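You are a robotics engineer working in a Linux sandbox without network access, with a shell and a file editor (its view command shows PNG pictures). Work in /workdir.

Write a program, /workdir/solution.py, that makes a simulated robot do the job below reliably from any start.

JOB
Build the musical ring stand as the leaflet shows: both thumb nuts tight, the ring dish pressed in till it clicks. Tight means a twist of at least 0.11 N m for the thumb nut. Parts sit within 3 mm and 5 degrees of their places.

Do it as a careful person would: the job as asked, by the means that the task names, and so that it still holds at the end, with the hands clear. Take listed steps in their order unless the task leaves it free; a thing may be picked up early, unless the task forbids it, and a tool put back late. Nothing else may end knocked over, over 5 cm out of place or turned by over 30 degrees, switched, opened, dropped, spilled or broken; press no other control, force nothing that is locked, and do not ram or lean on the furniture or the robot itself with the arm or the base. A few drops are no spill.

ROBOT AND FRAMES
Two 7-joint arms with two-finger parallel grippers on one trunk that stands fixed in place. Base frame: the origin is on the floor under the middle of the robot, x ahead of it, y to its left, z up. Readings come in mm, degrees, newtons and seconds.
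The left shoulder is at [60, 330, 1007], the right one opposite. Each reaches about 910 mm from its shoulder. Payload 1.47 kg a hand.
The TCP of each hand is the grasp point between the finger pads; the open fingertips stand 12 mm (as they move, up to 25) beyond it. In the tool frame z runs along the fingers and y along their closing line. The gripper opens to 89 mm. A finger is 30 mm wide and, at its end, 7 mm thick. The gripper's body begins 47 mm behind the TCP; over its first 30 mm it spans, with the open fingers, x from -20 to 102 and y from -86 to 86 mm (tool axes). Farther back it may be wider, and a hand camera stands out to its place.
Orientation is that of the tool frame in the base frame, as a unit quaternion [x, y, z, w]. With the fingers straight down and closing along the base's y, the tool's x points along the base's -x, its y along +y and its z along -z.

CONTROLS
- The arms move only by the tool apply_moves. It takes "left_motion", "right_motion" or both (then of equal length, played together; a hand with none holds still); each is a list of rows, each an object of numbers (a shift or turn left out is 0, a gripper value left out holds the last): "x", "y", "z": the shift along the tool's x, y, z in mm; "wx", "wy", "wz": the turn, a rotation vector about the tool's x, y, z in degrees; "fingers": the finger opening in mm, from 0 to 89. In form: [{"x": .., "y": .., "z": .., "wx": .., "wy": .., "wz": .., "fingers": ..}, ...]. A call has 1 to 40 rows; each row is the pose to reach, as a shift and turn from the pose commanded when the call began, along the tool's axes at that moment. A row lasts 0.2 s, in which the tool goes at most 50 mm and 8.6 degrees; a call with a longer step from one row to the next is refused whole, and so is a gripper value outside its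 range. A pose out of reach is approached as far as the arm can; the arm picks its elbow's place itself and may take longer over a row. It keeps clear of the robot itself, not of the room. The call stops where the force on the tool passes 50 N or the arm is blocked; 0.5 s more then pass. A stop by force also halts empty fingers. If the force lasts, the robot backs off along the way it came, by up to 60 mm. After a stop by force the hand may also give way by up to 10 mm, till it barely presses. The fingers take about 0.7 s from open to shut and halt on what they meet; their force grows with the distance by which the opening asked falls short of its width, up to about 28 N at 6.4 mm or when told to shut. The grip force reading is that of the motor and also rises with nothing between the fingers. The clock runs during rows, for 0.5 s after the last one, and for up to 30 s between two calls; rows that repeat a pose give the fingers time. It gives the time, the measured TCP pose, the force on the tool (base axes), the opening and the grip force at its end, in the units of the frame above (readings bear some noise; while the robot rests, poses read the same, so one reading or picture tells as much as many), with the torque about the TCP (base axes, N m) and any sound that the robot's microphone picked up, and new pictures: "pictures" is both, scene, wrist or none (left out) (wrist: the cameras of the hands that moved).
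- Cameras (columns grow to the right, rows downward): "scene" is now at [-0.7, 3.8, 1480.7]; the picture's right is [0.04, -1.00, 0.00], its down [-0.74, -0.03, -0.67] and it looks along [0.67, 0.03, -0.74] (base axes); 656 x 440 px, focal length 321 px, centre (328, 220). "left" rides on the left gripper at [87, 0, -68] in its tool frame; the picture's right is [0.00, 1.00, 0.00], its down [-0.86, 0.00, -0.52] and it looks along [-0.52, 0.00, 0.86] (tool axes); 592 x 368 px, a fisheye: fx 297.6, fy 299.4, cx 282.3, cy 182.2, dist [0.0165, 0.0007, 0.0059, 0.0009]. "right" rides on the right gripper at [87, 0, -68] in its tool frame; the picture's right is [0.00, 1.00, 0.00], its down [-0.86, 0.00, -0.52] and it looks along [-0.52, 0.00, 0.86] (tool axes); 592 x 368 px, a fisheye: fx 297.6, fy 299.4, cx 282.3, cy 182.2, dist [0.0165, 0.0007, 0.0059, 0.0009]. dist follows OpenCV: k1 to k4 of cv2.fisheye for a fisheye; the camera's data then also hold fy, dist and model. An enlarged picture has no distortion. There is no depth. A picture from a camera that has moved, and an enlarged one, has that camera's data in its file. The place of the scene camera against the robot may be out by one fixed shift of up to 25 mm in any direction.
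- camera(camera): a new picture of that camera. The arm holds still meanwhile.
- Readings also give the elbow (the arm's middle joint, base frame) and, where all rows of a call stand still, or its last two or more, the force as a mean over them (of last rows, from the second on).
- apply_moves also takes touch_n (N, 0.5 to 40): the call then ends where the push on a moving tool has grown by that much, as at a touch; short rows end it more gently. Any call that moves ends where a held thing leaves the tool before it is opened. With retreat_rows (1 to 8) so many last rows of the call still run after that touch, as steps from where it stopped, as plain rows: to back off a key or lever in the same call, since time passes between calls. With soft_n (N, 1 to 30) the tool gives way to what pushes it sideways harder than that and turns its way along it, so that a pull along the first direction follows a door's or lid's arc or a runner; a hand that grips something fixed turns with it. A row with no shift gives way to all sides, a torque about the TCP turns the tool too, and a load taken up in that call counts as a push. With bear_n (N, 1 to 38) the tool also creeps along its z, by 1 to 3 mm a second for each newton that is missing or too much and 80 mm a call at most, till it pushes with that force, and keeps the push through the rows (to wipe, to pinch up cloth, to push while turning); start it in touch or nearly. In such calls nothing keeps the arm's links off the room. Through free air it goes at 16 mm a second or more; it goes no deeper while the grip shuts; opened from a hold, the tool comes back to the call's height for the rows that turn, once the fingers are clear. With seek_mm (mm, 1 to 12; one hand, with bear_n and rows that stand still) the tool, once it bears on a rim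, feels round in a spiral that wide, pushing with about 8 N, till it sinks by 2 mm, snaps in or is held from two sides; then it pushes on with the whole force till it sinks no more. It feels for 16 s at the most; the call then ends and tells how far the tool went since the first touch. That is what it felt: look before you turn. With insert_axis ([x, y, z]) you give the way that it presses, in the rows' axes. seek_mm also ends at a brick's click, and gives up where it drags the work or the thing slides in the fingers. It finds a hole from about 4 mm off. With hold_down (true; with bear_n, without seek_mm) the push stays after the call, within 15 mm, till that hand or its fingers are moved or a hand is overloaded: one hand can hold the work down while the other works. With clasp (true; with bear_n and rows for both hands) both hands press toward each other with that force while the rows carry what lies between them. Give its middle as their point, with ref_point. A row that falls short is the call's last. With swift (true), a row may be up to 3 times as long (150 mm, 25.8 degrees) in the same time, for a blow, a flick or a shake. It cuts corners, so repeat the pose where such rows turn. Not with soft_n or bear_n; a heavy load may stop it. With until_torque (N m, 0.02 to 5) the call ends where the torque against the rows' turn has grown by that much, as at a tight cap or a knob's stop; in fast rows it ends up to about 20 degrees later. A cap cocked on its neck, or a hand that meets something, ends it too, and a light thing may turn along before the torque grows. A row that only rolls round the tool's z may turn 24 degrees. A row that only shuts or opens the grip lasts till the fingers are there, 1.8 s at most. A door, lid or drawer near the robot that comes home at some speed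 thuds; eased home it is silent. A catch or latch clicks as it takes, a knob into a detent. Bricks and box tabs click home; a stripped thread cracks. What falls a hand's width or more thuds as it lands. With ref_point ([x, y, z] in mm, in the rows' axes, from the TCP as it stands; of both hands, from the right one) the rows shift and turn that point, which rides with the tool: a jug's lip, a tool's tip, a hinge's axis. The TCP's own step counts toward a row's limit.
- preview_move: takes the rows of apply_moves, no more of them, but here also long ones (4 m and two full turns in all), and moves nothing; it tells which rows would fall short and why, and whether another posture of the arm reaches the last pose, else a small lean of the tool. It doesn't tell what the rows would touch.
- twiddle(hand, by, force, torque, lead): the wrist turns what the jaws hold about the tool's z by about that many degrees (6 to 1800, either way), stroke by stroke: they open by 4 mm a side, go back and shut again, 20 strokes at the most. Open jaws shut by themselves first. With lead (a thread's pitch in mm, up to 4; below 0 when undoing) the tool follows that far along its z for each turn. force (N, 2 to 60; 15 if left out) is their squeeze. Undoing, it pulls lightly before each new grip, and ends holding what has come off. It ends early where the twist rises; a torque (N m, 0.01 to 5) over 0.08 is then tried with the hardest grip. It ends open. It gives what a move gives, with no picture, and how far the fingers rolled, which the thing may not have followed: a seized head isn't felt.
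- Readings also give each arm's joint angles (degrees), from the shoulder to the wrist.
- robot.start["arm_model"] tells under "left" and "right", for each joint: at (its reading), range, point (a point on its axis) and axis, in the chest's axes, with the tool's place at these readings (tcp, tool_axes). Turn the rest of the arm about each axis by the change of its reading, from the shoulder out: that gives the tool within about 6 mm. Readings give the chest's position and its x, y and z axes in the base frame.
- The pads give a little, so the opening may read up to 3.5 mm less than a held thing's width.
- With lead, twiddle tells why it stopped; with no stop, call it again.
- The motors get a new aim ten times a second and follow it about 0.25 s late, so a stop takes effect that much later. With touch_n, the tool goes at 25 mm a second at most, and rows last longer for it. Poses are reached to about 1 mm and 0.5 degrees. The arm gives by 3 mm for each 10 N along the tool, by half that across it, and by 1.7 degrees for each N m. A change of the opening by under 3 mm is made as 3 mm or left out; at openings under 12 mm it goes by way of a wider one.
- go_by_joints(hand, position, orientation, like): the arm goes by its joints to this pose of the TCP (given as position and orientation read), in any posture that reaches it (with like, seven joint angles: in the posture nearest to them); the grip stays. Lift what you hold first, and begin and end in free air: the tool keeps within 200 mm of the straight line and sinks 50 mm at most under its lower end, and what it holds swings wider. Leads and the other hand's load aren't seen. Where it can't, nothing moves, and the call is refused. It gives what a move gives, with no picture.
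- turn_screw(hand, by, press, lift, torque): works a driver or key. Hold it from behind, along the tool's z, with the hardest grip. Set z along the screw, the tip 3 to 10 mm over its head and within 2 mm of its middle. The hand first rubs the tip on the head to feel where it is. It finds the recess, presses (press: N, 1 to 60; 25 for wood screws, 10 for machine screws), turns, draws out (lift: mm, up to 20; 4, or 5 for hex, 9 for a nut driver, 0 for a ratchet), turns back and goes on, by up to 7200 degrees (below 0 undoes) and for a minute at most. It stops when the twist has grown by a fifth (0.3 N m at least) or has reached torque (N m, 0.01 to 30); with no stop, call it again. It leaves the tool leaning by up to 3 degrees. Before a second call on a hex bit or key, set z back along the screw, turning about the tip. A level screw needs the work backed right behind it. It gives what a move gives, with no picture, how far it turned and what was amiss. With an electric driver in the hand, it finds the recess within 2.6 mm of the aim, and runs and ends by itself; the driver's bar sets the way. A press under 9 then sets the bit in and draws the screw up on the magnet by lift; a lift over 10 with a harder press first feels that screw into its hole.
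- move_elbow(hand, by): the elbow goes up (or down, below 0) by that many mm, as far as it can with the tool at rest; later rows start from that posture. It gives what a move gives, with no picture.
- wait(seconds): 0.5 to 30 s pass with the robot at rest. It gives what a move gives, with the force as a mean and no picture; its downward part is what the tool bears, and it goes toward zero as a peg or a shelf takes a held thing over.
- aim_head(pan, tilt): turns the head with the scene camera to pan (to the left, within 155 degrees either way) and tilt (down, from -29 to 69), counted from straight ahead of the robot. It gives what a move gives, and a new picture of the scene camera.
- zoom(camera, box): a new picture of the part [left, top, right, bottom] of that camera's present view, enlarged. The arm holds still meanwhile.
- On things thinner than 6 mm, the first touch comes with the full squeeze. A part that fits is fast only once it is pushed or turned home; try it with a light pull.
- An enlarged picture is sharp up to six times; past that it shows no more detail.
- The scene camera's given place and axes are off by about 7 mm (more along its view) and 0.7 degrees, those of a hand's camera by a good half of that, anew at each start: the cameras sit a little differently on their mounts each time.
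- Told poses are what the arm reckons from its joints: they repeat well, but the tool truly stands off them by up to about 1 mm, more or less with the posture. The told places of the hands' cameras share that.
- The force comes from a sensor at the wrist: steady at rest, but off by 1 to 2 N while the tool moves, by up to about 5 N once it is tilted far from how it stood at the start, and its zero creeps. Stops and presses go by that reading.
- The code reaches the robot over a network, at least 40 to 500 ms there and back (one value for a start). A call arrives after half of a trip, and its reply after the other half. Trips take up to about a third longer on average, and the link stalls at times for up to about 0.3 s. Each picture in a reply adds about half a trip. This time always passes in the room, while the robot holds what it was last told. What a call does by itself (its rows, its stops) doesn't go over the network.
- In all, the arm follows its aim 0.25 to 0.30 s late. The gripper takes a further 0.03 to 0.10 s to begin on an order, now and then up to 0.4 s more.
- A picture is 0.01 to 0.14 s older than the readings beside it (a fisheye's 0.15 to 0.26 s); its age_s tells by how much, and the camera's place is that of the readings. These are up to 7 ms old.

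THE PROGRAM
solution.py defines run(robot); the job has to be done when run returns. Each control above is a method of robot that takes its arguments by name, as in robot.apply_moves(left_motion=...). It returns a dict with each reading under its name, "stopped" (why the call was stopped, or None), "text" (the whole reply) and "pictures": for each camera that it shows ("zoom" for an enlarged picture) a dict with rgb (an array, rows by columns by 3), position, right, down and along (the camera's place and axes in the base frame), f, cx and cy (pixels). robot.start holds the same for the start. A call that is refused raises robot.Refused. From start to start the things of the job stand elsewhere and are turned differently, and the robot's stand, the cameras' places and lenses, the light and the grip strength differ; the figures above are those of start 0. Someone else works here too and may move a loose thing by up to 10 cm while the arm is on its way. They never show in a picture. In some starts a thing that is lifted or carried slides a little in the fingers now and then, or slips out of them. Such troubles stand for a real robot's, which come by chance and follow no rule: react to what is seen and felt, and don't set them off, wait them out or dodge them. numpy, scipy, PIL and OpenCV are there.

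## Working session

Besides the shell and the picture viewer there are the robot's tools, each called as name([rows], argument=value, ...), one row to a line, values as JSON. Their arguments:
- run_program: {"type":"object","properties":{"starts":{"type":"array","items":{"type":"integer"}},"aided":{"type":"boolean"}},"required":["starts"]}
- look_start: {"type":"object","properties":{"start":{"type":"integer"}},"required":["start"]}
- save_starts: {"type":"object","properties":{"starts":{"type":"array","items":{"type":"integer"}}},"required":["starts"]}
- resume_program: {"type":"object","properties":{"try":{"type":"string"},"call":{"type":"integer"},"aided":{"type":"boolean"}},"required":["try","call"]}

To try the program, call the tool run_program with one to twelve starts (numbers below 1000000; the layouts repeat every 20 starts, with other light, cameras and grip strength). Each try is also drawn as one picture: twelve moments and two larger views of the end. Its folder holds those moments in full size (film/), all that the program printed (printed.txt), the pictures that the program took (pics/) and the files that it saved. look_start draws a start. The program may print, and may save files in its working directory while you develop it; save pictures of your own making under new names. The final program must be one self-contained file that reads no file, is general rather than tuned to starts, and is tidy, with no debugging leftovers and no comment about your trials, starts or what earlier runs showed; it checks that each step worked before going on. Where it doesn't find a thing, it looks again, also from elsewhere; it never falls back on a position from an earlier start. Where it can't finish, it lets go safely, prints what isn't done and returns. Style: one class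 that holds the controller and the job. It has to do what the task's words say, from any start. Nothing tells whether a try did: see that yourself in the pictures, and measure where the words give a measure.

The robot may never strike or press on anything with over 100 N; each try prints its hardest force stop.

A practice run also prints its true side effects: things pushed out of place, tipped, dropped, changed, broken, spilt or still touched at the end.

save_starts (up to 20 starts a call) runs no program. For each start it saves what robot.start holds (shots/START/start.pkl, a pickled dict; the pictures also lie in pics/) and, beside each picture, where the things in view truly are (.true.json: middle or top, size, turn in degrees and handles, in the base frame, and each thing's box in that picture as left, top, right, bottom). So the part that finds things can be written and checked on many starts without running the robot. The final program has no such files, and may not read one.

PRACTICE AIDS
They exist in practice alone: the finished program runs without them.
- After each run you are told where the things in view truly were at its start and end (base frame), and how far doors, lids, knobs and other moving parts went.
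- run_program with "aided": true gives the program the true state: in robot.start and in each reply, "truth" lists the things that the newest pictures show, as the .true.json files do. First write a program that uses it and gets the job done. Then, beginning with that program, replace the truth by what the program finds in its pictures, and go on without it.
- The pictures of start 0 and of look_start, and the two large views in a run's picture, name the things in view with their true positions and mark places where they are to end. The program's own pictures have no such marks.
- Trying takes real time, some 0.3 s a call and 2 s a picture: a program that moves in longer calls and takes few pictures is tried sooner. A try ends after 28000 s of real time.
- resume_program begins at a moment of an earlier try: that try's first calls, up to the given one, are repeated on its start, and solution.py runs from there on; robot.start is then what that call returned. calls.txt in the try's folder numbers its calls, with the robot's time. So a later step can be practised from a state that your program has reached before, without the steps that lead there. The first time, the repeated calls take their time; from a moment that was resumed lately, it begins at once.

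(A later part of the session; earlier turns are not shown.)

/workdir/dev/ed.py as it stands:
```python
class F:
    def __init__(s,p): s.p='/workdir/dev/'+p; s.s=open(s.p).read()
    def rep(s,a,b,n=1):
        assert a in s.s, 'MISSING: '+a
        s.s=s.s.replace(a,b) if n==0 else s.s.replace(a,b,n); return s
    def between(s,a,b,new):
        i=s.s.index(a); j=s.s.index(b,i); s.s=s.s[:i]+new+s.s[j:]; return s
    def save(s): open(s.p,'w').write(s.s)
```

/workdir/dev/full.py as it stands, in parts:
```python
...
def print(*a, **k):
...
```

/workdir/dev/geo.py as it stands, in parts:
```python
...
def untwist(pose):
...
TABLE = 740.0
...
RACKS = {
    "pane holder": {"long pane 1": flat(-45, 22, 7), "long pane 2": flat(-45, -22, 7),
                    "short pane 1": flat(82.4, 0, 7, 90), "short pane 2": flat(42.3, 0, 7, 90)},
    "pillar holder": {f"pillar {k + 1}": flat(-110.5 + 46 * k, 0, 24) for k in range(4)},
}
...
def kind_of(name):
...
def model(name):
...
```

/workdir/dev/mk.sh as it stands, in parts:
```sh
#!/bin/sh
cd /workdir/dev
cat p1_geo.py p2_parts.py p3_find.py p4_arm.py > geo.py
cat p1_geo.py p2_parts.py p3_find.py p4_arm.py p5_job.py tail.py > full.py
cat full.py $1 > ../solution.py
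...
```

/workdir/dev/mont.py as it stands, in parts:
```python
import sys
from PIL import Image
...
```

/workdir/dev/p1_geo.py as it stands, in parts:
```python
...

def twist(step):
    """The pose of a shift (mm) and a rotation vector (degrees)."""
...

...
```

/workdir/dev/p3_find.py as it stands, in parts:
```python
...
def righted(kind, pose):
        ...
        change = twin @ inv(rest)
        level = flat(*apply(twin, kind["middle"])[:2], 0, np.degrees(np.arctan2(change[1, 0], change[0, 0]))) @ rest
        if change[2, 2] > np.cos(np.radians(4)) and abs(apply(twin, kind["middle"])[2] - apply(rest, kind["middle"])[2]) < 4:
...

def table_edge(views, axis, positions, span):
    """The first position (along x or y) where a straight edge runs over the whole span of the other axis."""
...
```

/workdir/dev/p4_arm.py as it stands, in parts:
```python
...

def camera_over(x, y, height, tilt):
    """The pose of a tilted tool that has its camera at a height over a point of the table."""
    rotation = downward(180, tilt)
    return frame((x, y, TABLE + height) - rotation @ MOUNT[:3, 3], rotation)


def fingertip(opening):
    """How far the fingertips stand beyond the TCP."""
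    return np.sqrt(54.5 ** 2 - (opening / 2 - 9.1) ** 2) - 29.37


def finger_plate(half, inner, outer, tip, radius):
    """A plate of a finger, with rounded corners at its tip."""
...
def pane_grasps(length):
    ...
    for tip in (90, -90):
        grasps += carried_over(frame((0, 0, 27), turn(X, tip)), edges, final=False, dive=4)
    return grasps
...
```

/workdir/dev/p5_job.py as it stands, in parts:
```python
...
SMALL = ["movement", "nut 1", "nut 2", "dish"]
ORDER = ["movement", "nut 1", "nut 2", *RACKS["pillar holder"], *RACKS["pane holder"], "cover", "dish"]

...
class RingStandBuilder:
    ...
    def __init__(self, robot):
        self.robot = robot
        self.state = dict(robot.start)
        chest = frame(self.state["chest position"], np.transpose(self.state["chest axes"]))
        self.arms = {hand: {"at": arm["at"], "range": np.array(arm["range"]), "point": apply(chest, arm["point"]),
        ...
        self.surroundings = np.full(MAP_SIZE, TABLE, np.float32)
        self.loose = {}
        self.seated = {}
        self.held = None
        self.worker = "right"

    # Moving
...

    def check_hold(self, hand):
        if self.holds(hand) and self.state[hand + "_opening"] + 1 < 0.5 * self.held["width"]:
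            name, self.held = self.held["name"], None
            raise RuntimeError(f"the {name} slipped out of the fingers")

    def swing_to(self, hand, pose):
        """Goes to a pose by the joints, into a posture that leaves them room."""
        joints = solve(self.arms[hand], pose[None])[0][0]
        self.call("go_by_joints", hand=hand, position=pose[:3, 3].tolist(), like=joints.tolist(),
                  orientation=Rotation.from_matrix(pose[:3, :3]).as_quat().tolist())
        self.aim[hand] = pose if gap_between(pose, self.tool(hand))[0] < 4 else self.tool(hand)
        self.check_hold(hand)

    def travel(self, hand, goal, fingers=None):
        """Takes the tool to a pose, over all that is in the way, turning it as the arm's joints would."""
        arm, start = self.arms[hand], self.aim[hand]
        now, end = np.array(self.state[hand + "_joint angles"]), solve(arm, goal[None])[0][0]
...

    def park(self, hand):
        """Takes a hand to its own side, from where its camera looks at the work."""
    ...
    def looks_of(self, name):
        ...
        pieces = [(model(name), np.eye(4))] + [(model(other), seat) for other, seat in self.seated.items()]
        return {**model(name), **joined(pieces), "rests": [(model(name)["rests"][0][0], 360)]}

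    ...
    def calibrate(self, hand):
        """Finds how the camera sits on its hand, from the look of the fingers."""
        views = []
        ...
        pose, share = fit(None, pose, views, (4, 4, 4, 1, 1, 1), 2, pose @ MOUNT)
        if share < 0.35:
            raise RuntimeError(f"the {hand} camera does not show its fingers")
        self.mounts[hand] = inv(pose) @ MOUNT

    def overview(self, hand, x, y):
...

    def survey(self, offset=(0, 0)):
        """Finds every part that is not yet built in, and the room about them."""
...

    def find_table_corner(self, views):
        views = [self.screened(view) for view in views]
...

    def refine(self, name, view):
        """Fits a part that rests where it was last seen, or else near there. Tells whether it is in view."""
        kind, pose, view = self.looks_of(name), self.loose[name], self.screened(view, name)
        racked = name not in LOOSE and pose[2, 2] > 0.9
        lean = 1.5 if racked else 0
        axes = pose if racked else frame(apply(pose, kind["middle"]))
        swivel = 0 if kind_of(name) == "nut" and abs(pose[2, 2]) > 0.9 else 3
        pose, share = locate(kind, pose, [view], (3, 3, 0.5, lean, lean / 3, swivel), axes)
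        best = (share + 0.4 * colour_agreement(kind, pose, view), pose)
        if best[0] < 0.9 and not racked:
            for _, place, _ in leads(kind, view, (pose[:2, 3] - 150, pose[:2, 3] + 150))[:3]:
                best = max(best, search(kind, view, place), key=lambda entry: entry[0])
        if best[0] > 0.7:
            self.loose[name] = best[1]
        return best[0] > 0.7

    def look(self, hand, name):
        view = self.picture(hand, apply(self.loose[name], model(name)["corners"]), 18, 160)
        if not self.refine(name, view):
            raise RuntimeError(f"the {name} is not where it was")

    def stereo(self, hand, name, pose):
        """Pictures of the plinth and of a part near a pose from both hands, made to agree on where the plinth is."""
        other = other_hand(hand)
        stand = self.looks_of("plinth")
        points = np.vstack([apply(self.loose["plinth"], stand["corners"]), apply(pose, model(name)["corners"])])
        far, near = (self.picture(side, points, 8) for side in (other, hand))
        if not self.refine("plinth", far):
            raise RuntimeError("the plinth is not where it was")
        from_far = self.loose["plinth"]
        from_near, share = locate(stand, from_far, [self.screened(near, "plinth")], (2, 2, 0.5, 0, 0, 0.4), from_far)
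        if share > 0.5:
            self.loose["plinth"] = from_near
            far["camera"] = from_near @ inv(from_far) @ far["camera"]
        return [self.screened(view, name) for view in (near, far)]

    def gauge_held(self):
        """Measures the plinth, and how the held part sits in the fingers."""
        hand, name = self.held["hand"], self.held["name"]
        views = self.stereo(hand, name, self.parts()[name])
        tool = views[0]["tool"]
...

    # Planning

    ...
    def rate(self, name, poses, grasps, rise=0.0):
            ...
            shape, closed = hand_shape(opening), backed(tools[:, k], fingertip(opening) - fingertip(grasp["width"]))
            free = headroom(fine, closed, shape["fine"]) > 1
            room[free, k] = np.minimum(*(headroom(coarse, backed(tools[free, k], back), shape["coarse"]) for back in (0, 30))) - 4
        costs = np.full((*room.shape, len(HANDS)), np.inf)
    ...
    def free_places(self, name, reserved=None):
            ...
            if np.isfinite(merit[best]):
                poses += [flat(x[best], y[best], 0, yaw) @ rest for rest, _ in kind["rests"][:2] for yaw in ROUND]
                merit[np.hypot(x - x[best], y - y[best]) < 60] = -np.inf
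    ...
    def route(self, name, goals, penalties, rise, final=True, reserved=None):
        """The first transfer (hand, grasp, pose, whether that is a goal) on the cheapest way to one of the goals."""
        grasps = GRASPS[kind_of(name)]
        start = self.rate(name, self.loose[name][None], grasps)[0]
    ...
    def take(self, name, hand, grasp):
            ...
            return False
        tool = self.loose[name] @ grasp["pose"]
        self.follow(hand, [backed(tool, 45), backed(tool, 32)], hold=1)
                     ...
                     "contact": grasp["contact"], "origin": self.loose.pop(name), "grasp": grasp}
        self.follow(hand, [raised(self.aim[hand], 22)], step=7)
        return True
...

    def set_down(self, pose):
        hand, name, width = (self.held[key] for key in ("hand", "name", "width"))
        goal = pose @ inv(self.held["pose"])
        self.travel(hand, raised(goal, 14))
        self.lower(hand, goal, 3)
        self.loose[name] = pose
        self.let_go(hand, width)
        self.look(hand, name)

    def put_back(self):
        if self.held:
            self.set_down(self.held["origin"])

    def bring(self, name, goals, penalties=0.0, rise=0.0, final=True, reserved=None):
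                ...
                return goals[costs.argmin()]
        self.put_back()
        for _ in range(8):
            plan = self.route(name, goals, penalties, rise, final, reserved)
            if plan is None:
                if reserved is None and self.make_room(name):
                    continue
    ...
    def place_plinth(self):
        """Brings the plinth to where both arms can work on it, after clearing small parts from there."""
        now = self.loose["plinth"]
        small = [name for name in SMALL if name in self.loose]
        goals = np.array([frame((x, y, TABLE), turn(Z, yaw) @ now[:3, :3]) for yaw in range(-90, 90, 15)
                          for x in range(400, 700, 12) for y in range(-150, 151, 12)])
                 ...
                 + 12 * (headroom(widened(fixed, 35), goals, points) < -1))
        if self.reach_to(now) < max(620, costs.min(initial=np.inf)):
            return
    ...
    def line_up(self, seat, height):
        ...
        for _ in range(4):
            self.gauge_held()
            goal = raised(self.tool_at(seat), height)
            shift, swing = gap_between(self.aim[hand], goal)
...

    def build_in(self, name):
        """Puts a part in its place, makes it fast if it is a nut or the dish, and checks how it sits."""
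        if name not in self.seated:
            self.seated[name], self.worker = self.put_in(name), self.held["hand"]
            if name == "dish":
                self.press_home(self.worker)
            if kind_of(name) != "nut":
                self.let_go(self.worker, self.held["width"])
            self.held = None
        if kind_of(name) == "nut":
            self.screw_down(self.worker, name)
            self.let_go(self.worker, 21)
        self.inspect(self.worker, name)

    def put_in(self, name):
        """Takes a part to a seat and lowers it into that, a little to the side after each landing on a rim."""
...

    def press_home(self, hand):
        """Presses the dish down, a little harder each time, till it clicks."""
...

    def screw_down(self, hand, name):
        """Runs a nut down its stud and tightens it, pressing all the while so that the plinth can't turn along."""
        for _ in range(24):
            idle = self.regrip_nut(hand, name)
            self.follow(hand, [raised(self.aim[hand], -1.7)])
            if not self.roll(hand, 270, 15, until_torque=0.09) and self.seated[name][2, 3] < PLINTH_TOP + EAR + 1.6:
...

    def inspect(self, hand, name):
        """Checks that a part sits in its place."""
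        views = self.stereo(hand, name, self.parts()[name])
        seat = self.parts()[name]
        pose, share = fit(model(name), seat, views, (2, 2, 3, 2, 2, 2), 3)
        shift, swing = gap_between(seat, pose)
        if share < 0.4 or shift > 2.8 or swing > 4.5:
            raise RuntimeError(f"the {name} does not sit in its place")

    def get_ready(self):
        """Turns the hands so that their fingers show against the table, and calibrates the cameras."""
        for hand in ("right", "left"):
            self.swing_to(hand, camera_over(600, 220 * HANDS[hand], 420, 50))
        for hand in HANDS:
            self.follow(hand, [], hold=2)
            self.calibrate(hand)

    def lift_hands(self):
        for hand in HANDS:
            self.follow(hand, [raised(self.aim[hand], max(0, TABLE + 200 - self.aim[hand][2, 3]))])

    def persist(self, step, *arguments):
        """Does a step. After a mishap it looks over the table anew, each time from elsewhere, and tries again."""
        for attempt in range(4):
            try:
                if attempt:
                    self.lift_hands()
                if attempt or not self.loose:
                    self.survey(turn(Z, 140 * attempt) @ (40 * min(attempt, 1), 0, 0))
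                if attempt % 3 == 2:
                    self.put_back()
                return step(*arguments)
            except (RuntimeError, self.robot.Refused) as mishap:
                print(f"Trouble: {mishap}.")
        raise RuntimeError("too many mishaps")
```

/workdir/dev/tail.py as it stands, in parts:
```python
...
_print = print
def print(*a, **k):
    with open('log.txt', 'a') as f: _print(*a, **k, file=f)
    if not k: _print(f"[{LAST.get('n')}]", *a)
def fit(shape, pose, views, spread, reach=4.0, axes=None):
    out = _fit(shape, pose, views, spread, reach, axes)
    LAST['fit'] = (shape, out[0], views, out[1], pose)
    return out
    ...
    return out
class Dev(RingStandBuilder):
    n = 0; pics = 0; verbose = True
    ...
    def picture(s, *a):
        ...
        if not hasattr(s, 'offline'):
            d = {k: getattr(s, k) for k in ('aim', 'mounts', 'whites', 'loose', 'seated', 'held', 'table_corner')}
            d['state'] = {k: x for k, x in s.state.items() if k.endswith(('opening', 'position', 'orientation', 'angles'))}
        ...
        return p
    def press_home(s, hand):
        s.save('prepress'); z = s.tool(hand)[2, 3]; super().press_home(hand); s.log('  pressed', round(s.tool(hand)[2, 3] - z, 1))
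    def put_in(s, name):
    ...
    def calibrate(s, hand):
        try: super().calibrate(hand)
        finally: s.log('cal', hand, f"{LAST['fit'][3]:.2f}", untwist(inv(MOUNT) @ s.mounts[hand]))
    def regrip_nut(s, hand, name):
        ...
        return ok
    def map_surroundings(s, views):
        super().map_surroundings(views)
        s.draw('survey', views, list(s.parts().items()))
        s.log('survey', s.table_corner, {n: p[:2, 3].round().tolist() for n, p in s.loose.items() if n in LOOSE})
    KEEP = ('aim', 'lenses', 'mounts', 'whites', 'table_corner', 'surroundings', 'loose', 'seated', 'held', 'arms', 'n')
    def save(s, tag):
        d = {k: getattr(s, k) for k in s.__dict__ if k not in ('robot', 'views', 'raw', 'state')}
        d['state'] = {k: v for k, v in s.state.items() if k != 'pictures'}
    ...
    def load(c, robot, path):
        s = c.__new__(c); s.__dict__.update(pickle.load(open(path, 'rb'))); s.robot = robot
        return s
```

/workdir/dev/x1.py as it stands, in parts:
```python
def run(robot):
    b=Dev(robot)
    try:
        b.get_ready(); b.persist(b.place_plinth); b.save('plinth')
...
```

```bash
cd /workdir; cat runs/025_start5/log.txt | cut -c1-220 | tail -40; ls runs/025_start5 | head -80 | tr '\n' ' '
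```

```text
[360 767s]   inspect pillar 1 0.83 [-0.22 -0.01  0.07 -0.04  0.18  0.4 ]
[360 767s] === saved pillar 1
[360 767s] route pillar 2 right pick [ 729. -194.  829.   97.    0.] place [577. -50. 816.  -7.   0.] w 17 True 0.3s
[363 776s]   look pillar 2 True 0.94 [1.49 0.27]
[367 783s]   grip 17.2 27.9 [-0.1, 0.1, 0.0] [-0.22  0.53  0.01]
[372 792s]   gauge pillar 2 share 0.85 plinth 0.80 [-1.09 -0.41  1.05  0.02] inhand [-0.5   0.03  1.18 -0.11  0.2   0.24] aim-cam [ 0.09 -0.02 -0.25  0.03 -0.11  0.01]
[375 796s]   gauge pillar 2 share 0.83 plinth 0.81 [-0.63  0.03  1.81  0.09] inhand [-0.26  0.01  0.25 -0.01  0.04  0.39] aim-cam [ 0.17 -0.18 -0.05 -0.02 -0.    0.13]
[377 800s]   lower 6.9 [-1.0, -0.4, -0.4]
[380 802s]   gauge pillar 2 share 0.86 plinth 0.81 [-0.7  -0.    1.49  0.08] inhand [ 0.19 -0.   -0.2   0.03 -0.07 -0.24] aim-cam [-0.25  0.02 -0.25  0.03  0.01 -0.02]
[383 809s]   lower -0.6 [-1.6, -1.5, 3.7]
[388 814s]   inspect pillar 2 0.93 [-0.   -0.02  0.19 -0.02  0.14  0.02]
[388 814s] === saved pillar 2
[388 814s] route pillar 3 right pick [ 734. -240.  829.   97.    0.] place [589.  65. 816.  -7.   0.] w 17 True 0.2s
[391 822s]   look pillar 3 True 0.93 [1.79 0.23]
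[395 829s]   grip 17.2 28.2 [-0.6, 0.2, 0.0] [0.43 0.22 1.  ]
[400 838s]   gauge pillar 3 share 0.87 plinth 0.81 [-0.96 -0.32  1.53  0.01] inhand [-1.45  0.02  0.36  0.21 -0.01  0.3 ] aim-cam [-0.25  0.07 -0.25  0.13  0.05 -0.  ]
[403 843s]   gauge pillar 3 share 0.90 plinth 0.81 [-1.3   0.11  1.8  -0.04] inhand [-0.29  0.07  0.15 -0.22 -0.07 -0.16] aim-cam [-0.07 -0.25 -0.25 -0.01  0.01 -0.12]
[406 849s]   lower -0.6 [-2.3, -1.0, 4.8]
[411 854s]   inspect pillar 3 0.92 [ 0.05 -0.1   0.38 -0.1  -0.1  -0.12]
[411 854s] === saved pillar 3
[411 854s] route pillar 4 right pick [ 739. -285.  829.   97.    0.] place [504.  74. 816.  -7.   0.] w 17 True 0.2s
[414 863s]   look pillar 4 True 0.95 [1.57 0.43]
[418 870s]   grip 17.2 27.8 [-0.4, -0.3, 0.1] [-0.12 -0.01  0.43]
[420 876s]   apply_moves right {'stopped': 'stopped in row 18 (right hand): the held thing left the tool; the comm', 'heard': 'thud'} F [-0.3, -0.1, 0.0] T [0.04, -0.05, -0.02] w 0.0
Trouble: the pillar 4 slipped out of the fingers.
[433 909s] survey [ 464. -416.] {'plinth': [540.0, 12.0], 'cover': [806.0, 217.0], 'pane holder': [596.0, 223.0], 'pillar holder': [736.0, -258.0], 'dish': [836.0, -117.0]}
[433 909s] route pillar 4 None
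Trouble: found no way to handle the pillar 4.
Trouble: not found: pillar 4.
[459 1026s] survey [ 464. -416.] {'plinth': [540.0, 12.0], 'cover': [806.0, 217.0], 'pane holder': [596.0, 223.0], 'pillar holder': [736.0, -258.0], 'dish': [835.0, -117.0]}
[459 1026s] route pillar 4 None
Trouble: found no way to handle the pillar 4.
Traceback (most recent call last):
  File "solution.py", line 1482, in run
    for n in ORDER: b.persist(b.build_in,n); b.save(n)
                    ~~~~~~~~~^^^^^^^^^^^^^^
  File "solution.py", line 1360, in persist
    raise RuntimeError("too many mishaps")
RuntimeError: too many mishaps

calls.txt film film.png log.txt o0027_survey.jpg o0031_looknut2.jpg o0044_looknut2.jpg o0049_lookplinth.jpg o0061_lookplinth.jpg o0063_lookmovement.jpg o0072_gaugemovement.jpg o0075_gaugemovement.jpg o0083_inspectmovement.jpg o0085_looknut1.jpg o0103_survey.jpg o0107_looknut1.jpg o0116_gaugenut1.jpg o0119_gaugenut1.jpg o0198_inspectnut1.jpg o0202_looknut2.jpg o0215_looknut2.jpg o0217_looknut2.jpg o0230_looknut2.jpg o0232_looknut2.jpg o0241_gaugenut2.jpg o0244_gaugenut2.jpg o0335_inspectnut2.jpg o0337_lookpillar1.jpg o0346_gaugepillar1.jpg o0349_gaugepillar1.jpg o0352_gaugepillar1.jpg o0360_inspectpillar1.jpg o0363_lookpillar2.jpg o0372_gaugepillar2.jpg o0375_gaugepillar2.jpg o0380_gaugepillar2.jpg o0388_inspectpillar2.jpg o0391_lookpillar3.jpg o0400_gaugepillar3.jpg o0403_gaugepillar3.jpg o0411_inspectpillar3.jpg o0414_lookpillar4.jpg o0433_survey.jpg o0459_survey.jpg pics printed.txt s0061_plinth.pkl s0083_movement.pkl s0198_nut1.pkl s0335_nut2.pkl s0360_pillar1.pkl s0388_pillar2.pkl s0411_pillar3.pkl snaps.pkl solution.py 
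```

```bash
cd /workdir; cat /tmp/s1.py | head -40; grep -n zoom runs/025_start5/calls.txt | tail -14 | cut -c1-80; tail -15 runs/025_start10/log.txt | cut -c1-200;  grep -n zoom runs/025_start10/calls.txt | tail -16 | cut -c1-80
```

```text
import sys,time; sys.path.insert(0,'/workdir/dev')
from devv import *
TN={'plinth':'wooden plinth','cover':'wooden cover','movement':'music movement','nut':'thumb nut','dish':'ring dish'}
for s in (1,2,7,8,17):
    vs=[prep(mkview(l)) for l in pickle.load(open(f'../runs/006_start{s}/log.pkl','rb')) if l['tag']=='survey']
    print('==',s,[v['white'].round() for v in vs[::2]])
    t0=time.time(); fe=table_edge(vs,0,range(560,300,-2),(-280,400)); re=table_edge(vs,1,range(-260,-640,-2),(500,900)); print(fe,re,time.time()-t0)
    for name in LOOSE:
        t0=time.time(); k=model(name); res=[]
        cand=[c for v in vs for c in leads(k,v,(((fe or 330)-30,(re or -600)-30),(910,540)))]
        cand.sort(key=lambda c:-c[0])
        for top,p,v in cand[:8]:
            sc,P=search(k,v,p); res.append((sc,P,top))
            if sc>1.1: break
        T=tr(s,TN.get(kind_of(name),name))
        def err(P): 
            if P is None or not T: return -1
            c=apply(P,(k['corners'].max(0)+k['corners'].min(0))/2); return min(norm(c-t['centre']) for t in T)
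        print(name,' '.join(f'{sc:.2f}/{err(P):.0f}({top:.2f})' for sc,P,top in res),f'{time.time()-t0:.1f}s')
        P=max(res,key=lambda r:r[0])[1]
        add=[(k,P,0.5)]
        if name in RACKS:
            v=min(vs,key=lambda v:abs(v['camera'][1,3]-P[1,3]))
            opts=[(np.mean([fit(model(n),Q@o,[{**v,'screens':v['screens']+[(k,Q,0)]}],(1.5,1.5,0.5,0,0,1),2)[1] for n,o in RACKS[name].items()]),Q) for Q in (P,P@flat(0,0,0,180))]
            print('   rack',np.array([o[0] for o in opts])); Q=max(opts,key=lambda o:o[0])[1]
            add+=[(model(n),Q@o,0.5) for n,o in RACKS[name].items()]
        for v in vs: v['screens']=v['screens']+add
411:411 855.0 s zoom
414:414 863.7 s zoom
426:426 891.8 s zoom
428:428 895.5 s zoom
431:431 905.7 s zoom
433:433 909.4 s zoom
439:439 946.4 s zoom
441:441 950.1 s zoom
444:444 961.0 s zoom
446:446 964.7 s zoom
452:452 1008.6 s zoom
454:454 1012.4 s zoom
457:457 1023.0 s zoom
459:459 1026.7 s zoom
[577 1272s]   look short pane 1 False 0.62 [0. 0.]
Trouble: the short pane 1 is not where it was.
Trouble: not found: short pane 1.
[600 1355s] survey [ 464. -466.] {'plinth': [544.0, 7.0], 'cover': [823.0, 257.0], 'pane holder': [579.0, 242.0], 'pillar holder': [747.0, -278.0], 'dish': [893.0, -281.0]}
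[600 1355s] route short pane 1 left pick [546. 165. 808. -23.   0.] place [545.  65. 822.  -2.   0.] w 4 True 0.3s
[604 1397s]   look short pane 1 False 0.61 [0. 0.]
Trouble: the short pane 1 is not where it was.
Traceback (most recent call last):
  File "solution.py", line 1482, in run
    for n in ORDER: b.persist(b.build_in,n); b.save(n)
                    ~~~~~~~~~^^^^^^^^^^^^^^
  File "solution.py", line 1360, in persist
    raise RuntimeError("too many mishaps")
RuntimeError: too many mishaps

553:553 1190.6 s zoom
556:556 1199.2 s zoom
566:566 1214.0 s zoom
568:568 1217.3 s zoom
571:571 1227.1 s zoom
573:573 1230.5 s zoom
577:577 1272.4 s zoom
581:581 1278.5 s zoom
583:583 1281.9 s zoom
586:586 1292.4 s zoom
588:588 1295.9 s zoom
593:593 1338.2 s zoom
595:595 1341.6 s zoom
598:598 1351.8 s zoom
600:600 1355.1 s zoom
604:604 1397.1 s zoom
```

```bash
cd /workdir/dev; cp p5_job.py /tmp/p5_old.py; cat > /tmp/e.py <<'EOF'
import sys; sys.path.insert(0,'/workdir/dev')
from ed import F
f=F('p4_arm.py')
f.rep('final=False, dive=4)','final=False, dive=2.2)')
f.between('def camera_over(','def fingertip(','''def camera_over(x, y, height, tilt):
    """The pose of a tilted tool that has its camera at a height over a point of the table."""
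    rotation = downward(180, tilt)
    return frame((x, y, TABLE + height) - rotation @ MOUNT[:3, 3], rotation)


def camera_on(spot, distance, rotation):
    """The pose of a tool, turned as given, whose camera looks straight at a spot from a distance."""
    return frame(spot - rotation @ apply(MOUNT, distance * Z), rotation)


''')
f.save()
f=F('p3_find.py')
f.rep('''def table_edge(''','''def is_resting(kind, pose):
    return any((np.abs(pose[2] - rest[2]) < (0.001, 0.001, 0.001, 3)).all() for rest, _ in kind["rests"])


def table_edge(''')
f.save()
f=F('p5_job.py')
f.rep('''ORDER = [''','''PARTS = LOOSE + [name for slots in RACKS.values() for name in slots]
ORDER = [''')
f.rep('''        self.loose = {}
        self.seated = {}
        self.held = None
        self.worker = "right"
''','''        self.grasps = {kind: [dict(grasp) for grasp in grasps] for kind, grasps in GRASPS.items()}
        self.loose = {}
        self.seated = {}
        self.fast = set()
        self.lost = {}
        self.held = None
        self.worker = "right"
''')
f.between('    def check_hold(','    def swing_to(','''    def check_hold(self, hand):
        if self.holds(hand) and (self.state[hand + "_opening"] + 1 < 0.5 * self.held["width"]
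                                 or "left the tool" in str(self.state["stopped"])):
            self.lose(self.held["name"], "slipped out of the fingers")

    def lose(self, name, reason):
        """Gives a part up for lost near its last known place, and breaks off the step."""
        if name != "plinth" and name not in self.fast:
            self.lost[name] = apply(self.parts()[name], model(name)["middle"])
            self.seated.pop(name, None)
            self.loose.pop(name, None)
        if self.held and self.held["name"] == name:
            self.held = None
        raise RuntimeError(f"the {name} {reason}")

''')
f.between('    def travel(','    def park(','''    def way_to(self, hand, goal, opening):
        """Poses that lead over all that is in the way: as straight as the arm can, turning as its joints would."""
        arm, start = self.arms[hand], self.aim[hand]
        now, end = np.array(self.state[hand + "_joint angles"]), solve(arm, goal[None])[0][0]
        shares = np.linspace(0, 1, 41)[:, None]
        swung = forward(arm, now + shares * (end - now))[0]
        swung[0], swung[-1] = start, goal
        straight = start[:3, 3] + shares * (goal[:3, 3] - start[:3, 3])
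        points = [hand_shape(opening)["fine"], hand_shape(opening)["coarse"]]
        if self.holds(hand):
            points.append(apply(self.held["pose"], surface(model(self.held["name"]))))
        heights, ways = np.maximum(widened(self.height_map(foreign=False), 20), self.surroundings), []
        for bend in (0, 0.5, 1):
            path = swung.copy()
            path[:, :3, 3] = straight + bend * (swung[:, :3, 3] - straight)
            joints, strain = solve(arm, path)
            lacking = np.maximum(12 - headroom(heights, path, np.vstack(points)),
                                 -arm_headroom(self.height_map(), arm, joints) * np.isfinite(strain))
            path[:, 2, 3] = np.maximum(path[:, 2, 3], (path[:, 2, 3] + lacking)[lacking > 0].max(initial=0))
            ways.append((np.isinf(solve(arm, path)[1]).sum(), bend, path))
            if ways[-1][0] == 0:
                break
        count = np.clip(np.ceil(max(norm(goal[:3, 3] - start[:3, 3]) / 42, np.abs(end - now).max() / 12)), 2, 40)
        return list(min(ways)[2][np.linspace(0, 40, int(count) + 1).round().astype(int)])

    def travel(self, hand, goal, fingers=None):
        way = self.way_to(hand, goal, round(max(fingers or 0, self.state[hand + "_opening"])))
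        if not self.follow(hand, [way[0], *way, way[-1], goal], hold=2, fingers=fingers):
            self.follow(hand, [raised(self.aim[hand], max(0, TABLE + 260 - self.aim[hand][2, 3]))])
            self.swing_to(hand, raised(goal, max(0, TABLE + 200 - goal[2, 3])))
            if not self.follow(hand, [goal], hold=2, fingers=fingers):
                raise RuntimeError(f"the {hand} hand could not get to its place")

''')
f.rep('''        return {**model(name), **joined(pieces), "rests": [(model(name)["rests"][0][0], 360)]}''',
'''        return {**model(name), **joined(pieces), "rests": [(model(name)["rests"][0][0], 360)], "twins": np.eye(4)[None]}''')
f.rep('''        """Finds how the camera sits on its hand, from the look of the fingers."""''','''        """Finds how the camera sits on its hand, from the look of the fingers. Tells whether they showed."""''')
f.rep('''        if share < 0.35:
            raise RuntimeError(f"the {hand} camera does not show its fingers")
        self.mounts[hand] = inv(pose) @ MOUNT
''','''        if share > 0.35:
            self.mounts[hand] = inv(pose) @ MOUNT
        return share > 0.35
''')
f.between('    def survey(','    def find_table_corner(','''    def survey(self, offset):
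        """Finds the parts that are not yet built in, and the room about them."""
        views = []
        for hand, side in HANDS.items():
            self.park(other_hand(hand))
            views += [self.overview(hand, 620 + offset[0], y * side + offset[1]) for y in (125, 375)]
        spots = {name: apply(pose, model(name)["middle"]) for name, pose in self.loose.items()}
        first, self.loose = not spots, {}
        for name in LOOSE:
            if name not in self.seated and name not in self.lost and self.detect(name, views) and name in RACKS:
                self.read_rack(name, views)
            if name == "pillar holder" and first:
                self.find_table_corner(views)
        for name in self.missing():
            self.track_down(name, self.lost.pop(name, spots.get(name)), views)
        if "plinth" not in self.loose:
            raise RuntimeError("the plinth is not to be seen")
        if first or not self.missing():
            self.map_surroundings(views)

    def missing(self):
        return [name for name in PARTS if name not in self.loose and name not in self.seated]

    def likely_places(self, name, views):
        bounds = self.table_corner - 30, (930, 540)
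        found = [lead for view in views for lead in leads(self.looks_of(name), self.screened(view, name), bounds)]
        return [(place, view) for _, place, view in sorted(found, key=lambda lead: -lead[0])]

    def detect(self, name, views):
        """Searches the views for a part in any of its ways of resting. Tells whether it was found."""
        best = (0.85, None)
        for place, view in self.likely_places(name, views)[:16]:
            best = max(best, search(self.looks_of(name), view, place), key=lambda entry: entry[0])
            if best[0] > 1.1:
                break
        if best[1] is not None:
            self.loose[name] = best[1]
        return best[1] is not None

    def read_rack(self, rack, views):
        """Finds which way round a holder stands and which of its parts are in it."""
        view = min(views, key=lambda view: norm(view["camera"][:2, 3] - self.loose[rack][:2, 3]))
        view, trials = self.screened(view), []
        for yaw in SIDES:
            holder = self.loose[rack] @ flat(0, 0, 0, yaw)
            trials.append((holder, {name: fit(model(name), holder @ slot, [view], (1, 1, 0.5, 0, 0, 1), 2)
                                    for name, slot in RACKS[rack].items() if name not in self.seated}))
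        self.loose[rack], found = max(trials, key=lambda trial: sum(share for _, share in trial[1].values()))
        self.loose.update({name: pose for name, (pose, share) in found.items() if share > 0.4 and name not in self.lost})

    def track_down(self, name, spot, views):
        """Looks for a missing part where it was last, then all over the table, then closely at likely places."""
        if spot is not None and self.hunt(name, spot) or self.detect(name, views):
            return
        for place, _ in self.likely_places(name, views)[:2]:
            if self.hunt(name, place):
                return

    def viewpoints(self, hand, spot):
        """Up to three poses of the tool from which its camera sees a spot from different sides."""
        poses = np.array([camera_on(spot, 300, downward(yaw, tilt)) for yaw in ROUND for tilt in (0, 15, 30, 45, 60)])
        costs = solve(self.arms[hand], poses)[1]
        shape, chosen = hand_shape(89), []
        costs[headroom(widened(self.height_map(), 20), poses, np.vstack([shape["fine"], shape["coarse"]])) < 15] = np.inf
        sights = poses[:, :3, :3] @ MOUNT[:3, 2]
        while len(chosen) < 3 and np.isfinite(costs).any():
            apart = norm(sights[:, None] - sights[chosen], axis=2).min(axis=1) if chosen else -norm(sights[:, :2], axis=1)
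            chosen.append((costs - 4 * apart).argmin())
            costs[chosen] = np.inf
        return poses[chosen]

    def hunt(self, name, spot):
        """Looks for a part from several sides of a spot, however it has fallen. Tells whether it was found."""
        hand, spot, views = "left" if spot[1] > 0 else "right", np.r_[spot[:2], TABLE + 25], []
        self.park(other_hand(hand))
        for pose in self.viewpoints(hand, spot):
            self.travel(hand, pose, fingers=89)
            views.append(self.screened(self.picture(hand, ring(130, spot[2], *spot[:2]), 0), name))
        if len(views) < 2:
            return False
        kind = self.looks_of(name)
        sureness, pose = recognise(kind, views, spot, self.open_table)
        if sureness < 0.75:
            return False
        seat = self.seat_at(name, pose)
        if seat is None:
            self.loose[name] = righted(kind, pose)
        else:
            self.seated[name] = seat
        return True

    def open_table(self, points):
        return (points[:, :2] > self.table_corner + 4).all(axis=1) & (self.surroundings[cells(points)] <= TABLE)

    def seat_at(self, name, pose):
        """The open seat that a part at a pose has fallen into, if any."""
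        if kind_of(name) not in SEATS or "plinth" not in self.loose:
            return None
        twins = inv(self.loose["plinth"]) @ pose @ model(name)["twins"]
        for seat, depth in itertools.product(self.open_seats(name), (0, 2, 4) if kind_of(name) == "nut" else (0,)):
            shift, swing = gap_between(raised(seat, -depth), twins[np.einsum("nij,ij->n", twins[:, :3, :3], seat[:3, :3]).argmax()])
            if shift < 2.5 and swing < 4.2:
                return raised(seat, -depth)
        return None

''')
f.between('    def refine(','    # Planning','''    def refine(self, name, view):
        """Fits a part that stands about where it was last seen. Tells whether it is in view."""
        kind, pose, view = self.looks_of(name), self.loose[name], self.screened(view, name)
        upright, lean = abs(pose[2, 2]) > 0.9, 0 if is_resting(kind, pose) else 1.5
        swivel = 0 if kind_of(name) == "nut" and upright else 3
        if upright and lean:
            pose, share = locate(kind, pose, [view], (3, 3, 0.5, lean, lean / 3, swivel), pose)
        else:
            pose, share = locate(kind, pose, [view], (3, 3, 0.5, lean, lean, swivel), frame(apply(pose, kind["middle"])))
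        best = (share + 0.4 * colour_agreement(kind, pose, view), pose)
        if best[0] < 0.9 and name == "plinth":
            for _, place, _ in leads(kind, view, (pose[:2, 3] - 150, pose[:2, 3] + 150))[:3]:
                best = max(best, search(kind, view, place), key=lambda entry: entry[0])
        if best[0] > 0.7:
            self.loose[name] = best[1]
        return best[0] > 0.7

    def look(self, hand, name, margin=18):
        """Takes a close picture of a part and measures it anew."""
        view = self.picture(hand, apply(self.loose[name], self.looks_of(name)["corners"]), margin, 160)
        if not self.refine(name, view):
            self.lose(name, "is not where it was")
        return view

    def stereo(self, hand, name):
        """The tool's pose, and pictures of the plinth and a part from both hands that agree on where the plinth is."""
        stand = self.looks_of("plinth")
        points = np.vstack([apply(self.loose["plinth"], stand["corners"]), apply(self.parts()[name], model(name)["corners"])])
        far, near = (self.picture(side, points, 8) for side in (other_hand(hand), hand))
        if not self.refine("plinth", far):
            self.lose("plinth", "is not where it was")
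        from_far = self.loose["plinth"]
        from_near, share = locate(stand, from_far, [self.screened(near, "plinth")], (2, 2, 0.5, 0, 0, 0.4), from_far)
        if share < 0.5 or self.held and name == "cover":
            return near["tool"], [self.screened(far, name)]
        self.loose["plinth"] = from_near
        far["camera"] = from_near @ inv(from_far) @ far["camera"]
        return near["tool"], [self.screened(view, name) for view in (near, far)]

    def gauge_held(self, tool, views):
        """Measures how the held part sits in the fingers. Tells whether the views show it."""
        kind, pose = model(self.held["name"]), tool @ self.held["pose"]
        across, axes = 0.7 if views[0]["hand"] == self.held["hand"] else 1.9, pose @ self.held["contact"]
        found, share = locate(kind, pose, views, (3, across, 3, 1, 4, 1.9), axes)
        if share < 0.6:
            wider = locate(kind, pose, views, (5, across, 5, 1, 10, 1.9), axes)
            found, share = wider if wider[1] > share + 0.1 else (found, share)
        if share > 0.4:
            self.held["pose"] = inv(tool) @ found
        return share > 0.4

''')
f.rep('''            free = headroom(fine, closed, shape["fine"]) > 1
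''','''            free = closed[:, 2, 2] < -0.1
            free[free] = headroom(fine, closed[free], shape["fine"]) > 1
''')
f.rep('kind["rests"][:2] for yaw','kind["rests"][:3] for yaw')
f.rep('        grasps = GRASPS[kind_of(name)]','        grasps = self.grasps[kind_of(name)]')
f.between('        tool = self.loose[name] @ grasp["pose"]','        self.follow(hand, [raised(self.aim[hand], 22)]','''        tool = raised(self.loose[name] @ grasp["pose"], -grasp["dive"])
        self.follow(hand, [backed(tool, 45), backed(tool, 32)], hold=1)
        self.follow(hand, [backed(tool, 4)], step=5, touch_n=5)
        if gap_between(self.aim[hand], tool)[0] < 6:
            self.follow(hand, [tool], step=2, hold=1, touch_n=4)
        reached = gap_between(self.aim[hand], tool)[0] < 2.5
        if reached:
            self.grip(hand, 0)
        if not (reached and 0.5 * grasp["width"] < self.state[hand + "_opening"] + 1 < grasp["width"] + 4):
            grasp["cost"] += 1
            self.let_go(hand, grasp["width"])
            self.lose(name, "did not come between the fingers")
        origin = self.loose.pop(name)
        self.held = {"name": name, "hand": hand, "width": grasp["width"], "pose": inv(tool) @ origin,
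                     "contact": grasp["contact"], "origin": origin, "grasp": grasp}
''')
f.between('    def set_down(','    def put_back(','''    def set_down(self, pose):
        hand, name, width = (self.held[key] for key in ("hand", "name", "width"))
        self.travel(hand, raised(pose @ inv(self.held["pose"]), 18))
        view = self.picture(hand, apply(self.parts()[name], model(name)["corners"]), 12, 80)
        self.gauge_held(view["tool"], [self.screened(view, name)])
        goal = pose @ inv(self.held["pose"])
        self.follow(hand, [raised(goal, 14)], step=10, hold=1)
        self.lower(hand, goal, 3)
        self.loose[name] = pose
        self.let_go(hand, width)
        self.look(hand, name)

''')
f.rep('''        self.put_back()
        for _ in range(8):
''','''        self.put_back()
        if name not in self.loose:
            raise RuntimeError(f"the {name} is not to be seen")
        for _ in range(8):
''')
f.rep('''        now = self.loose["plinth"]
        small =''','''        self.put_back()
        now = self.loose["plinth"]
        small =''')
f.rep('''frame((x, y, TABLE), turn(Z, yaw) @ now[:3, :3]) for yaw in range(-90, 90, 15)''','''flat(x, y, TABLE, heading(now) + yaw) for yaw in range(-90, 90, 15)''')
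f.rep('''        if self.reach_to(now) < max(620, costs.min(initial=np.inf)):''','''        if self.reach_to(now) < max(620, costs.min(initial=np.inf)):''')
f.rep('''            self.gauge_held()
''','''            if not self.gauge_held(*self.stereo(hand, self.held["name"])):
                raise RuntimeError(f"the {self.held['name']} does not sit in the fingers as it should")
''')
f.between('    def build_in(','    def put_in(','''    def build_in(self, name):
        """Puts a part in its place, makes it fast if it is a nut or the dish, and checks how it sits."""
        if name in self.seated:
            for hand in HANDS:
                self.park(hand)
        else:
            self.seated[name], self.worker = self.put_in(name), self.held["hand"]
            self.let_go(self.worker, self.held["width"])
        if name not in self.fast and kind_of(name) in ("nut", "dish"):
            (self.press_home if name == "dish" else self.screw_down)(self.worker, name)
            self.fast.add(name)
            self.let_go(self.worker, 21)
        self.inspect(self.worker, name)

''')
f.between('    def press_home(','    def screw_down(','''    def over(self, hand, name, height, opening):
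        """The pose of an upright tool, turned as it is now, with its fingertips at a height of a part's axis."""
        return frame(apply(self.parts()[name], (height + fingertip(opening)) * Z), downward(heading(self.aim[hand]) + 180))

    def press_home(self, hand, name):
        """Presses on the dish at both sides of its cone, a little harder each time, till it clicks."""
        self.travel(hand, self.over(hand, name, 135, 27), fingers=27)
        self.inspect(hand, name)
        self.follow(hand, [self.over(hand, name, 128, 27)], hold=2)
        idle = self.state[hand + "_ft_force"][2]
        if self.lower(hand, self.over(hand, name, 79, 27), 5) > 5:
            raise RuntimeError("the fingers do not get down to the dish")
        for _ in range(14):
            self.follow(hand, [raised(self.aim[hand], -2)], hold=1)
            if any(sound in str(self.state["heard"]) for sound in ("snap", "click")):
                return self.follow(hand, [self.over(hand, name, 100, 27)], step=6)
            if self.state[hand + "_ft_force"][2] - idle > 34:
                break
        raise RuntimeError("the dish does not click")

    def regrip_nut(self, hand, name):
        """Opens the fingers, winds the wrist back, measures the nut and takes it again. Gives the idle twist."""
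        arm = self.arms[hand]
        self.grip(hand, 21 + GAPE)
        self.roll(hand, -135 - self.state[hand + "_joint angles"][6] * (arm["axis"][6] @ arm["tool"][:3, 2]))
        view = self.look(hand, "plinth", 8)
        pose, share = fit(model(name), self.parts()[name], [self.screened(view, name)], (0, 0, 2, 0, 0, 0), 2)
        if share < 0.3:
            self.lose(name, "is not on its stud")
        self.seated[name] = inv(self.loose["plinth"]) @ pose
        self.follow(hand, [self.over(hand, name, 19, 21)], step=10, hold=3)
        idle = self.state[hand + "_ft_torque"][2]
        self.grip(hand, 0)
        return idle

''')
f.rep('''        for _ in range(24):
            idle = self.regrip_nut(hand, name)
''','''        self.travel(hand, self.over(hand, name, 40, 21), fingers=21 + GAPE)
        for _ in range(24):
            self.regrip_nut(hand, name)
''')
f.s=f.s[:f.s.index('    def inspect(')]+'''    def inspect(self, hand, name):
        """Checks that a part sits in its place."""
        views = self.stereo(hand, name)[1]
        seat = self.parts()[name]
        pose, share = fit(model(name), seat, views, (2, 2, 3, 2, 2, 2), 3)
        shift, swing = gap_between(seat, pose)
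        if share < 0.4 or shift > 2.8 or swing > 4.5:
            self.lose(name, "does not sit in its place")

    def get_ready(self):
        """Turns the hands so that their fingers show against the table, and calibrates the cameras."""
        for hand in ("right", "left"):
            self.swing_to(hand, camera_over(600, 220 * HANDS[hand], 420, 50))
        for hand, side in HANDS.items():
            for x, y in ((600, 220), (650, 300), (560, 150), (650, 150)):
                self.follow(hand, [camera_over(x, y * side, 420, 50)], hold=2)
                if self.calibrate(hand):
                    break
            else:
                raise RuntimeError(f"the {hand} camera does not show its fingers")

    def lift_hands(self):
        """Raises both hands clear of the work, with nothing in them but a part that was picked up."""
        for hand in HANDS:
            if not self.holds(hand) and self.state[hand + "_opening"] < 89 - GAPE:
                self.grip(hand, self.state[hand + "_opening"] + GAPE)
            self.follow(hand, [raised(self.aim[hand], max(0, TABLE + 200 - self.aim[hand][2, 3]))], step=20)

    def persist(self, step, *arguments):
        """Does a step. After a mishap it looks over the table anew, each time from elsewhere, and tries again."""
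        for attempt in range(10):
            try:
                if attempt:
                    self.lift_hands()
                if attempt % 2 == 0:
                    self.put_back()
                if not self.held and (attempt or not self.loose):
                    self.survey(turn(Z, 140 * attempt) @ X * 40 * min(attempt, 1))
                return step(*arguments)
            except (RuntimeError, self.robot.Refused) as mishap:
                print(f"Trouble: {mishap}.")
        raise RuntimeError("too many mishaps")

    def stand_clear(self):
        """Puts down what is still held and takes both hands away."""
        for step in (self.lift_hands, self.put_back, *(functools.partial(self.park, hand) for hand in HANDS)):
            try:
                step()
            except (RuntimeError, self.robot.Refused) as mishap:
                print(f"Trouble: {mishap}.")

    def build(self):
        remaining = list(ORDER)
        try:
            self.get_ready()
            self.persist(self.place_plinth)
            while remaining:
                self.persist(self.build_in, remaining[0])
                remaining.pop(0)
            print("The ring stand is built: both nuts are tight and the dish has clicked in.")
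        except (RuntimeError, self.robot.Refused) as mishap:
            print(f"Giving up: {mishap}. Not done: {', '.join(remaining)}.")
        self.stand_clear()
'''
f.save()
f=F('p1_geo.py')
f.rep('''def twist(step):''','''def heading(pose):
    """The yaw of a pose's x axis."""
    return np.degrees(np.arctan2(pose[1, 0], pose[0, 0]))


def twist(step):''').save()
f=F('p3_find.py')
f.rep('np.degrees(np.arctan2(change[1, 0], change[0, 0]))','heading(change)').save()
EOF
python3 /tmp/e.py; grep -n "def over" -A3 p5_job.py
```

```text
264:    def overview(self, hand, x, y):
265-        """A picture straight down on a piece of the table."""
266-        self.travel(hand, camera_over(x, y, 490, 28), fingers=89)
267-        return self.picture(hand, ring(275, TABLE, x + 20, y), 0)
--
699:    def over(self, hand, name, height, opening):
700-        """The pose of an upright tool, turned as it is now, with its fingertips at a height of a part's axis."""
701-        return frame(apply(self.parts()[name], (height + fingertip(opening)) * Z), downward(heading(self.aim[hand]) + 180))
702-
```

```bash
cd /workdir/dev; cat > /tmp/e.py <<'EOF'
import sys; sys.path.insert(0,'/workdir/dev')
from ed import F
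f=F('p5_job.py')
f.rep('''        self.lost = {}
''','''        self.lost = set()
        self.last_seen = {}
''')
f.rep('''        self.state = dict(robot.start)
''','''        self.mishaps = (RuntimeError, ValueError, LookupError, robot.Refused)
        self.state = dict(robot.start)
''')
f.rep('''        if name != "plinth" and name not in self.fast:
            self.lost[name] = apply(self.parts()[name], model(name)["middle"])
''','''        self.last_seen[name] = apply(self.parts()[name], model(name)["middle"])
        if name != "plinth" and name not in self.fast:
            self.lost.add(name)
''')
f.rep('''        spots = {name: apply(pose, model(name)["middle"]) for name, pose in self.loose.items()}
        first, self.loose = not spots, {}
''','''        self.last_seen.update({name: apply(pose, model(name)["middle"]) for name, pose in self.loose.items()})
        first, self.loose = not self.last_seen, {}
''')
f.rep('''        for name in self.missing():
            self.track_down(name, self.lost.pop(name, spots.get(name)), views)
''','''        self.lost.clear()
        for name in self.missing():
            self.track_down(name, views, offset / 2)
''')
f.rep('def track_down(self, name, spot, views):','def track_down(self, name, views, offset):')
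f.rep('''        if spot is not None and self.hunt(name, spot) or self.detect(name, views):''','''        if name in self.last_seen and self.hunt(name, self.last_seen[name] + offset) or self.detect(name, views):''')
f.rep('''        if self.reach_to(now) < max(620, costs.min(initial=np.inf)):''','''        if self.reach_to(now) < max(620, costs.min(initial=np.inf)) and is_resting(model("plinth"), now):''')
f.rep('''        self.travel(hand, self.over(hand, name, 135, 27), fingers=27)
''','''        self.park(hand)
        self.travel(hand, self.over(hand, name, 135, 27), fingers=27)
''')
f.rep('''except (RuntimeError, self.robot.Refused) as mishap:
                print(f"Trouble: {mishap}.")''','''except self.mishaps as mishap:
                print(f"Trouble: {mishap}.")''',0)
f.rep('except (RuntimeError, self.robot.Refused) as mishap','except self.mishaps as mishap')
f.save()
f=F('tail.py')
f.rep('''def print(*a, **k):
''','''def print(*a, **k):
    e = sys.exc_info()[1]
    if e is not None and type(e) is not RuntimeError:
        with open('log.txt', 'a') as f: f.write(traceback.format_exc())
        a += (type(e).__name__,)
''')
f.rep("('aim', 'mounts', 'whites', 'loose', 'seated', 'held', 'table_corner')","('aim', 'mounts', 'whites', 'loose', 'seated', 'held', 'table_corner', 'lost', 'fast', 'last_seen')")
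f.between('    def stereo(','    def inspect(','''    def stereo(s, hand, name):
        r = super().stereo(hand, name); s.views = r[1]; s.pshare = LAST['fit'][3]; s.pdiff = untwist(inv(LAST['fit'][4]) @ LAST['fit'][1])
        return r
    def gauge_held(s, tool, views):
        before = s.held['pose']; name = s.held['name']; ok = super().gauge_held(tool, views)
        c = before @ s.held['contact']; mono = sys._getframe(1).f_code.co_name == 'set_down'
        s.log('  gauge', name, len(views), f"share {LAST['fit'][3]:.2f}", 'mono' if mono else f"plinth {s.pshare:.2f} {s.pdiff[[0, 1, 2, 5]]}", 'inhand', untwist(inv(c) @ s.held['pose'] @ s.held['contact']))
        s.draw('gauge' + name, views, [('plinth', s.loose['plinth'])] * (not mono) + [(name, tool @ s.held['pose'])])
        return ok
    def hunt(s, name, spot):
        t0 = time.process_time(); LAST.pop('rec', None); ok = super().hunt(name, spot)
        if 'rec' in LAST:
            views, (sure, pose) = LAST['rec']
            print('hunt', name, spot[:2].round(), ok, f'{sure:.2f}', apply(pose, model(name)['middle']).round(), pose[2, :3], 'seated' * (name in s.seated), f'{time.process_time() - t0:.0f}s')
            s.draw('hunt' + name, views, [(name, pose)])
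        return ok
    def detect(s, name, views):
        ok = super().detect(name, views)
        if not ok or name not in LOOSE: s.log('  detect', name, ok, s.loose[name][:3, 3] if ok else '')
        return ok
''')
f.rep('''class Dev(''','''_recognise = recognise
def recognise(kind, views, spot, open_table):
    out = _recognise(kind, views, spot, open_table); LAST['rec'] = (views, out)
    return out
class Dev(''')
f.rep('''    def press_home(s, hand):
        s.save('prepress'); z = s.tool(hand)[2, 3]; super().press_home(hand); s.log('  pressed', round(s.tool(hand)[2, 3] - z, 1))''','''    def build_in(s, name):
        super().build_in(name); s.save(name)''')
f.rep('''        try: super().calibrate(hand)
''','''        try: return super().calibrate(hand)
''')
f.rep('''    def map_surroundings(s, views):
        super().map_surroundings(views)
        s.draw('survey', views, list(s.parts().items()))
        s.log('survey',''','''    def overview(s, *a):
        v = super().overview(*a); s.views = (getattr(s, 'views', []) + [v])[-4:]; LAST['survey'] = s.views; return v
    def survey(s, offset):
        t0 = time.process_time(); super().survey(offset)
        s.draw('survey', LAST['survey'], list(s.parts().items()))
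        s.log('survey', f'{time.process_time() - t0:.0f}s', s.missing(),''')
f.rep("if k not in ('robot', 'views', 'raw', 'state')}","if k not in ('robot', 'views', 'raw', 'state', 'mishaps')}")
f.rep("""s = c.__new__(c); s.__dict__.update(pickle.load(open(path, 'rb'))); s.robot = robot
""","""s = c.__new__(c); s.__dict__.update(lost=set(), fast=set(), last_seen={}); s.__dict__.update(pickle.load(open(path, 'rb'))); s.robot = robot
        s.mishaps = (RuntimeError, ValueError, LookupError, robot.Refused); s.grasps = {kind: [dict(grasp) for grasp in grasps] for kind, grasps in GRASPS.items()}
""")
f.save()
open('/workdir/dev/x1.py','w').write('''def run(robot):
    Dev(robot).build()
''')
EOF
python3 /tmp/e.py; sh mk.sh x1.py
cat > /tmp/h1.py <<'EOF'
import sys; sys.path.insert(0,'/workdir/dev')
from off import *
def test(run,calls,name,spot,tag):
    vs=[]
    for n in calls:
        b,v=view(run,n); b.held=None; b.loose.pop(name,None); vs.append(v)
    vs=[b.screened(v,name) for v in vs]
    t0=time.time(); sure,pose=recognise(model(name),vs,np.array(spot,float),b.open_table)
    print(tag,round(sure,2),apply(pose,model(name)['middle']),pose[2,:3],round(time.time()-t0,1), righted(model(name),pose)[2])
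    b.n=0; b.draw(tag,vs,[(name,pose)])
test('025_start5',[431,444,457],'pillar 4',(640,-90,765),'a')
test('025_start10',[577,581,593],'short pane 1',(560,150,765),'b')
EOF
python3 /tmp/h1.py
```

```text
[457] a 0.83 [ 625.46 -116.46  779.01] [ 0.01 -0.    1.  ] 8.2 [  0.   0.   1. 740.]
[593] b 0.65 [553.66 189.42 791.7 ] [-0.87  0.14 -0.48] 5.9 [ -0.87  -0.14   0.48 778.79]
```

```bash
cd /workdir; python3 dev/mont.py 1 /tmp/m.png 0.8 /tmp/off/o0000_a.jpg /tmp/off/o0000_b.jpg
```

```text
(no output)
```

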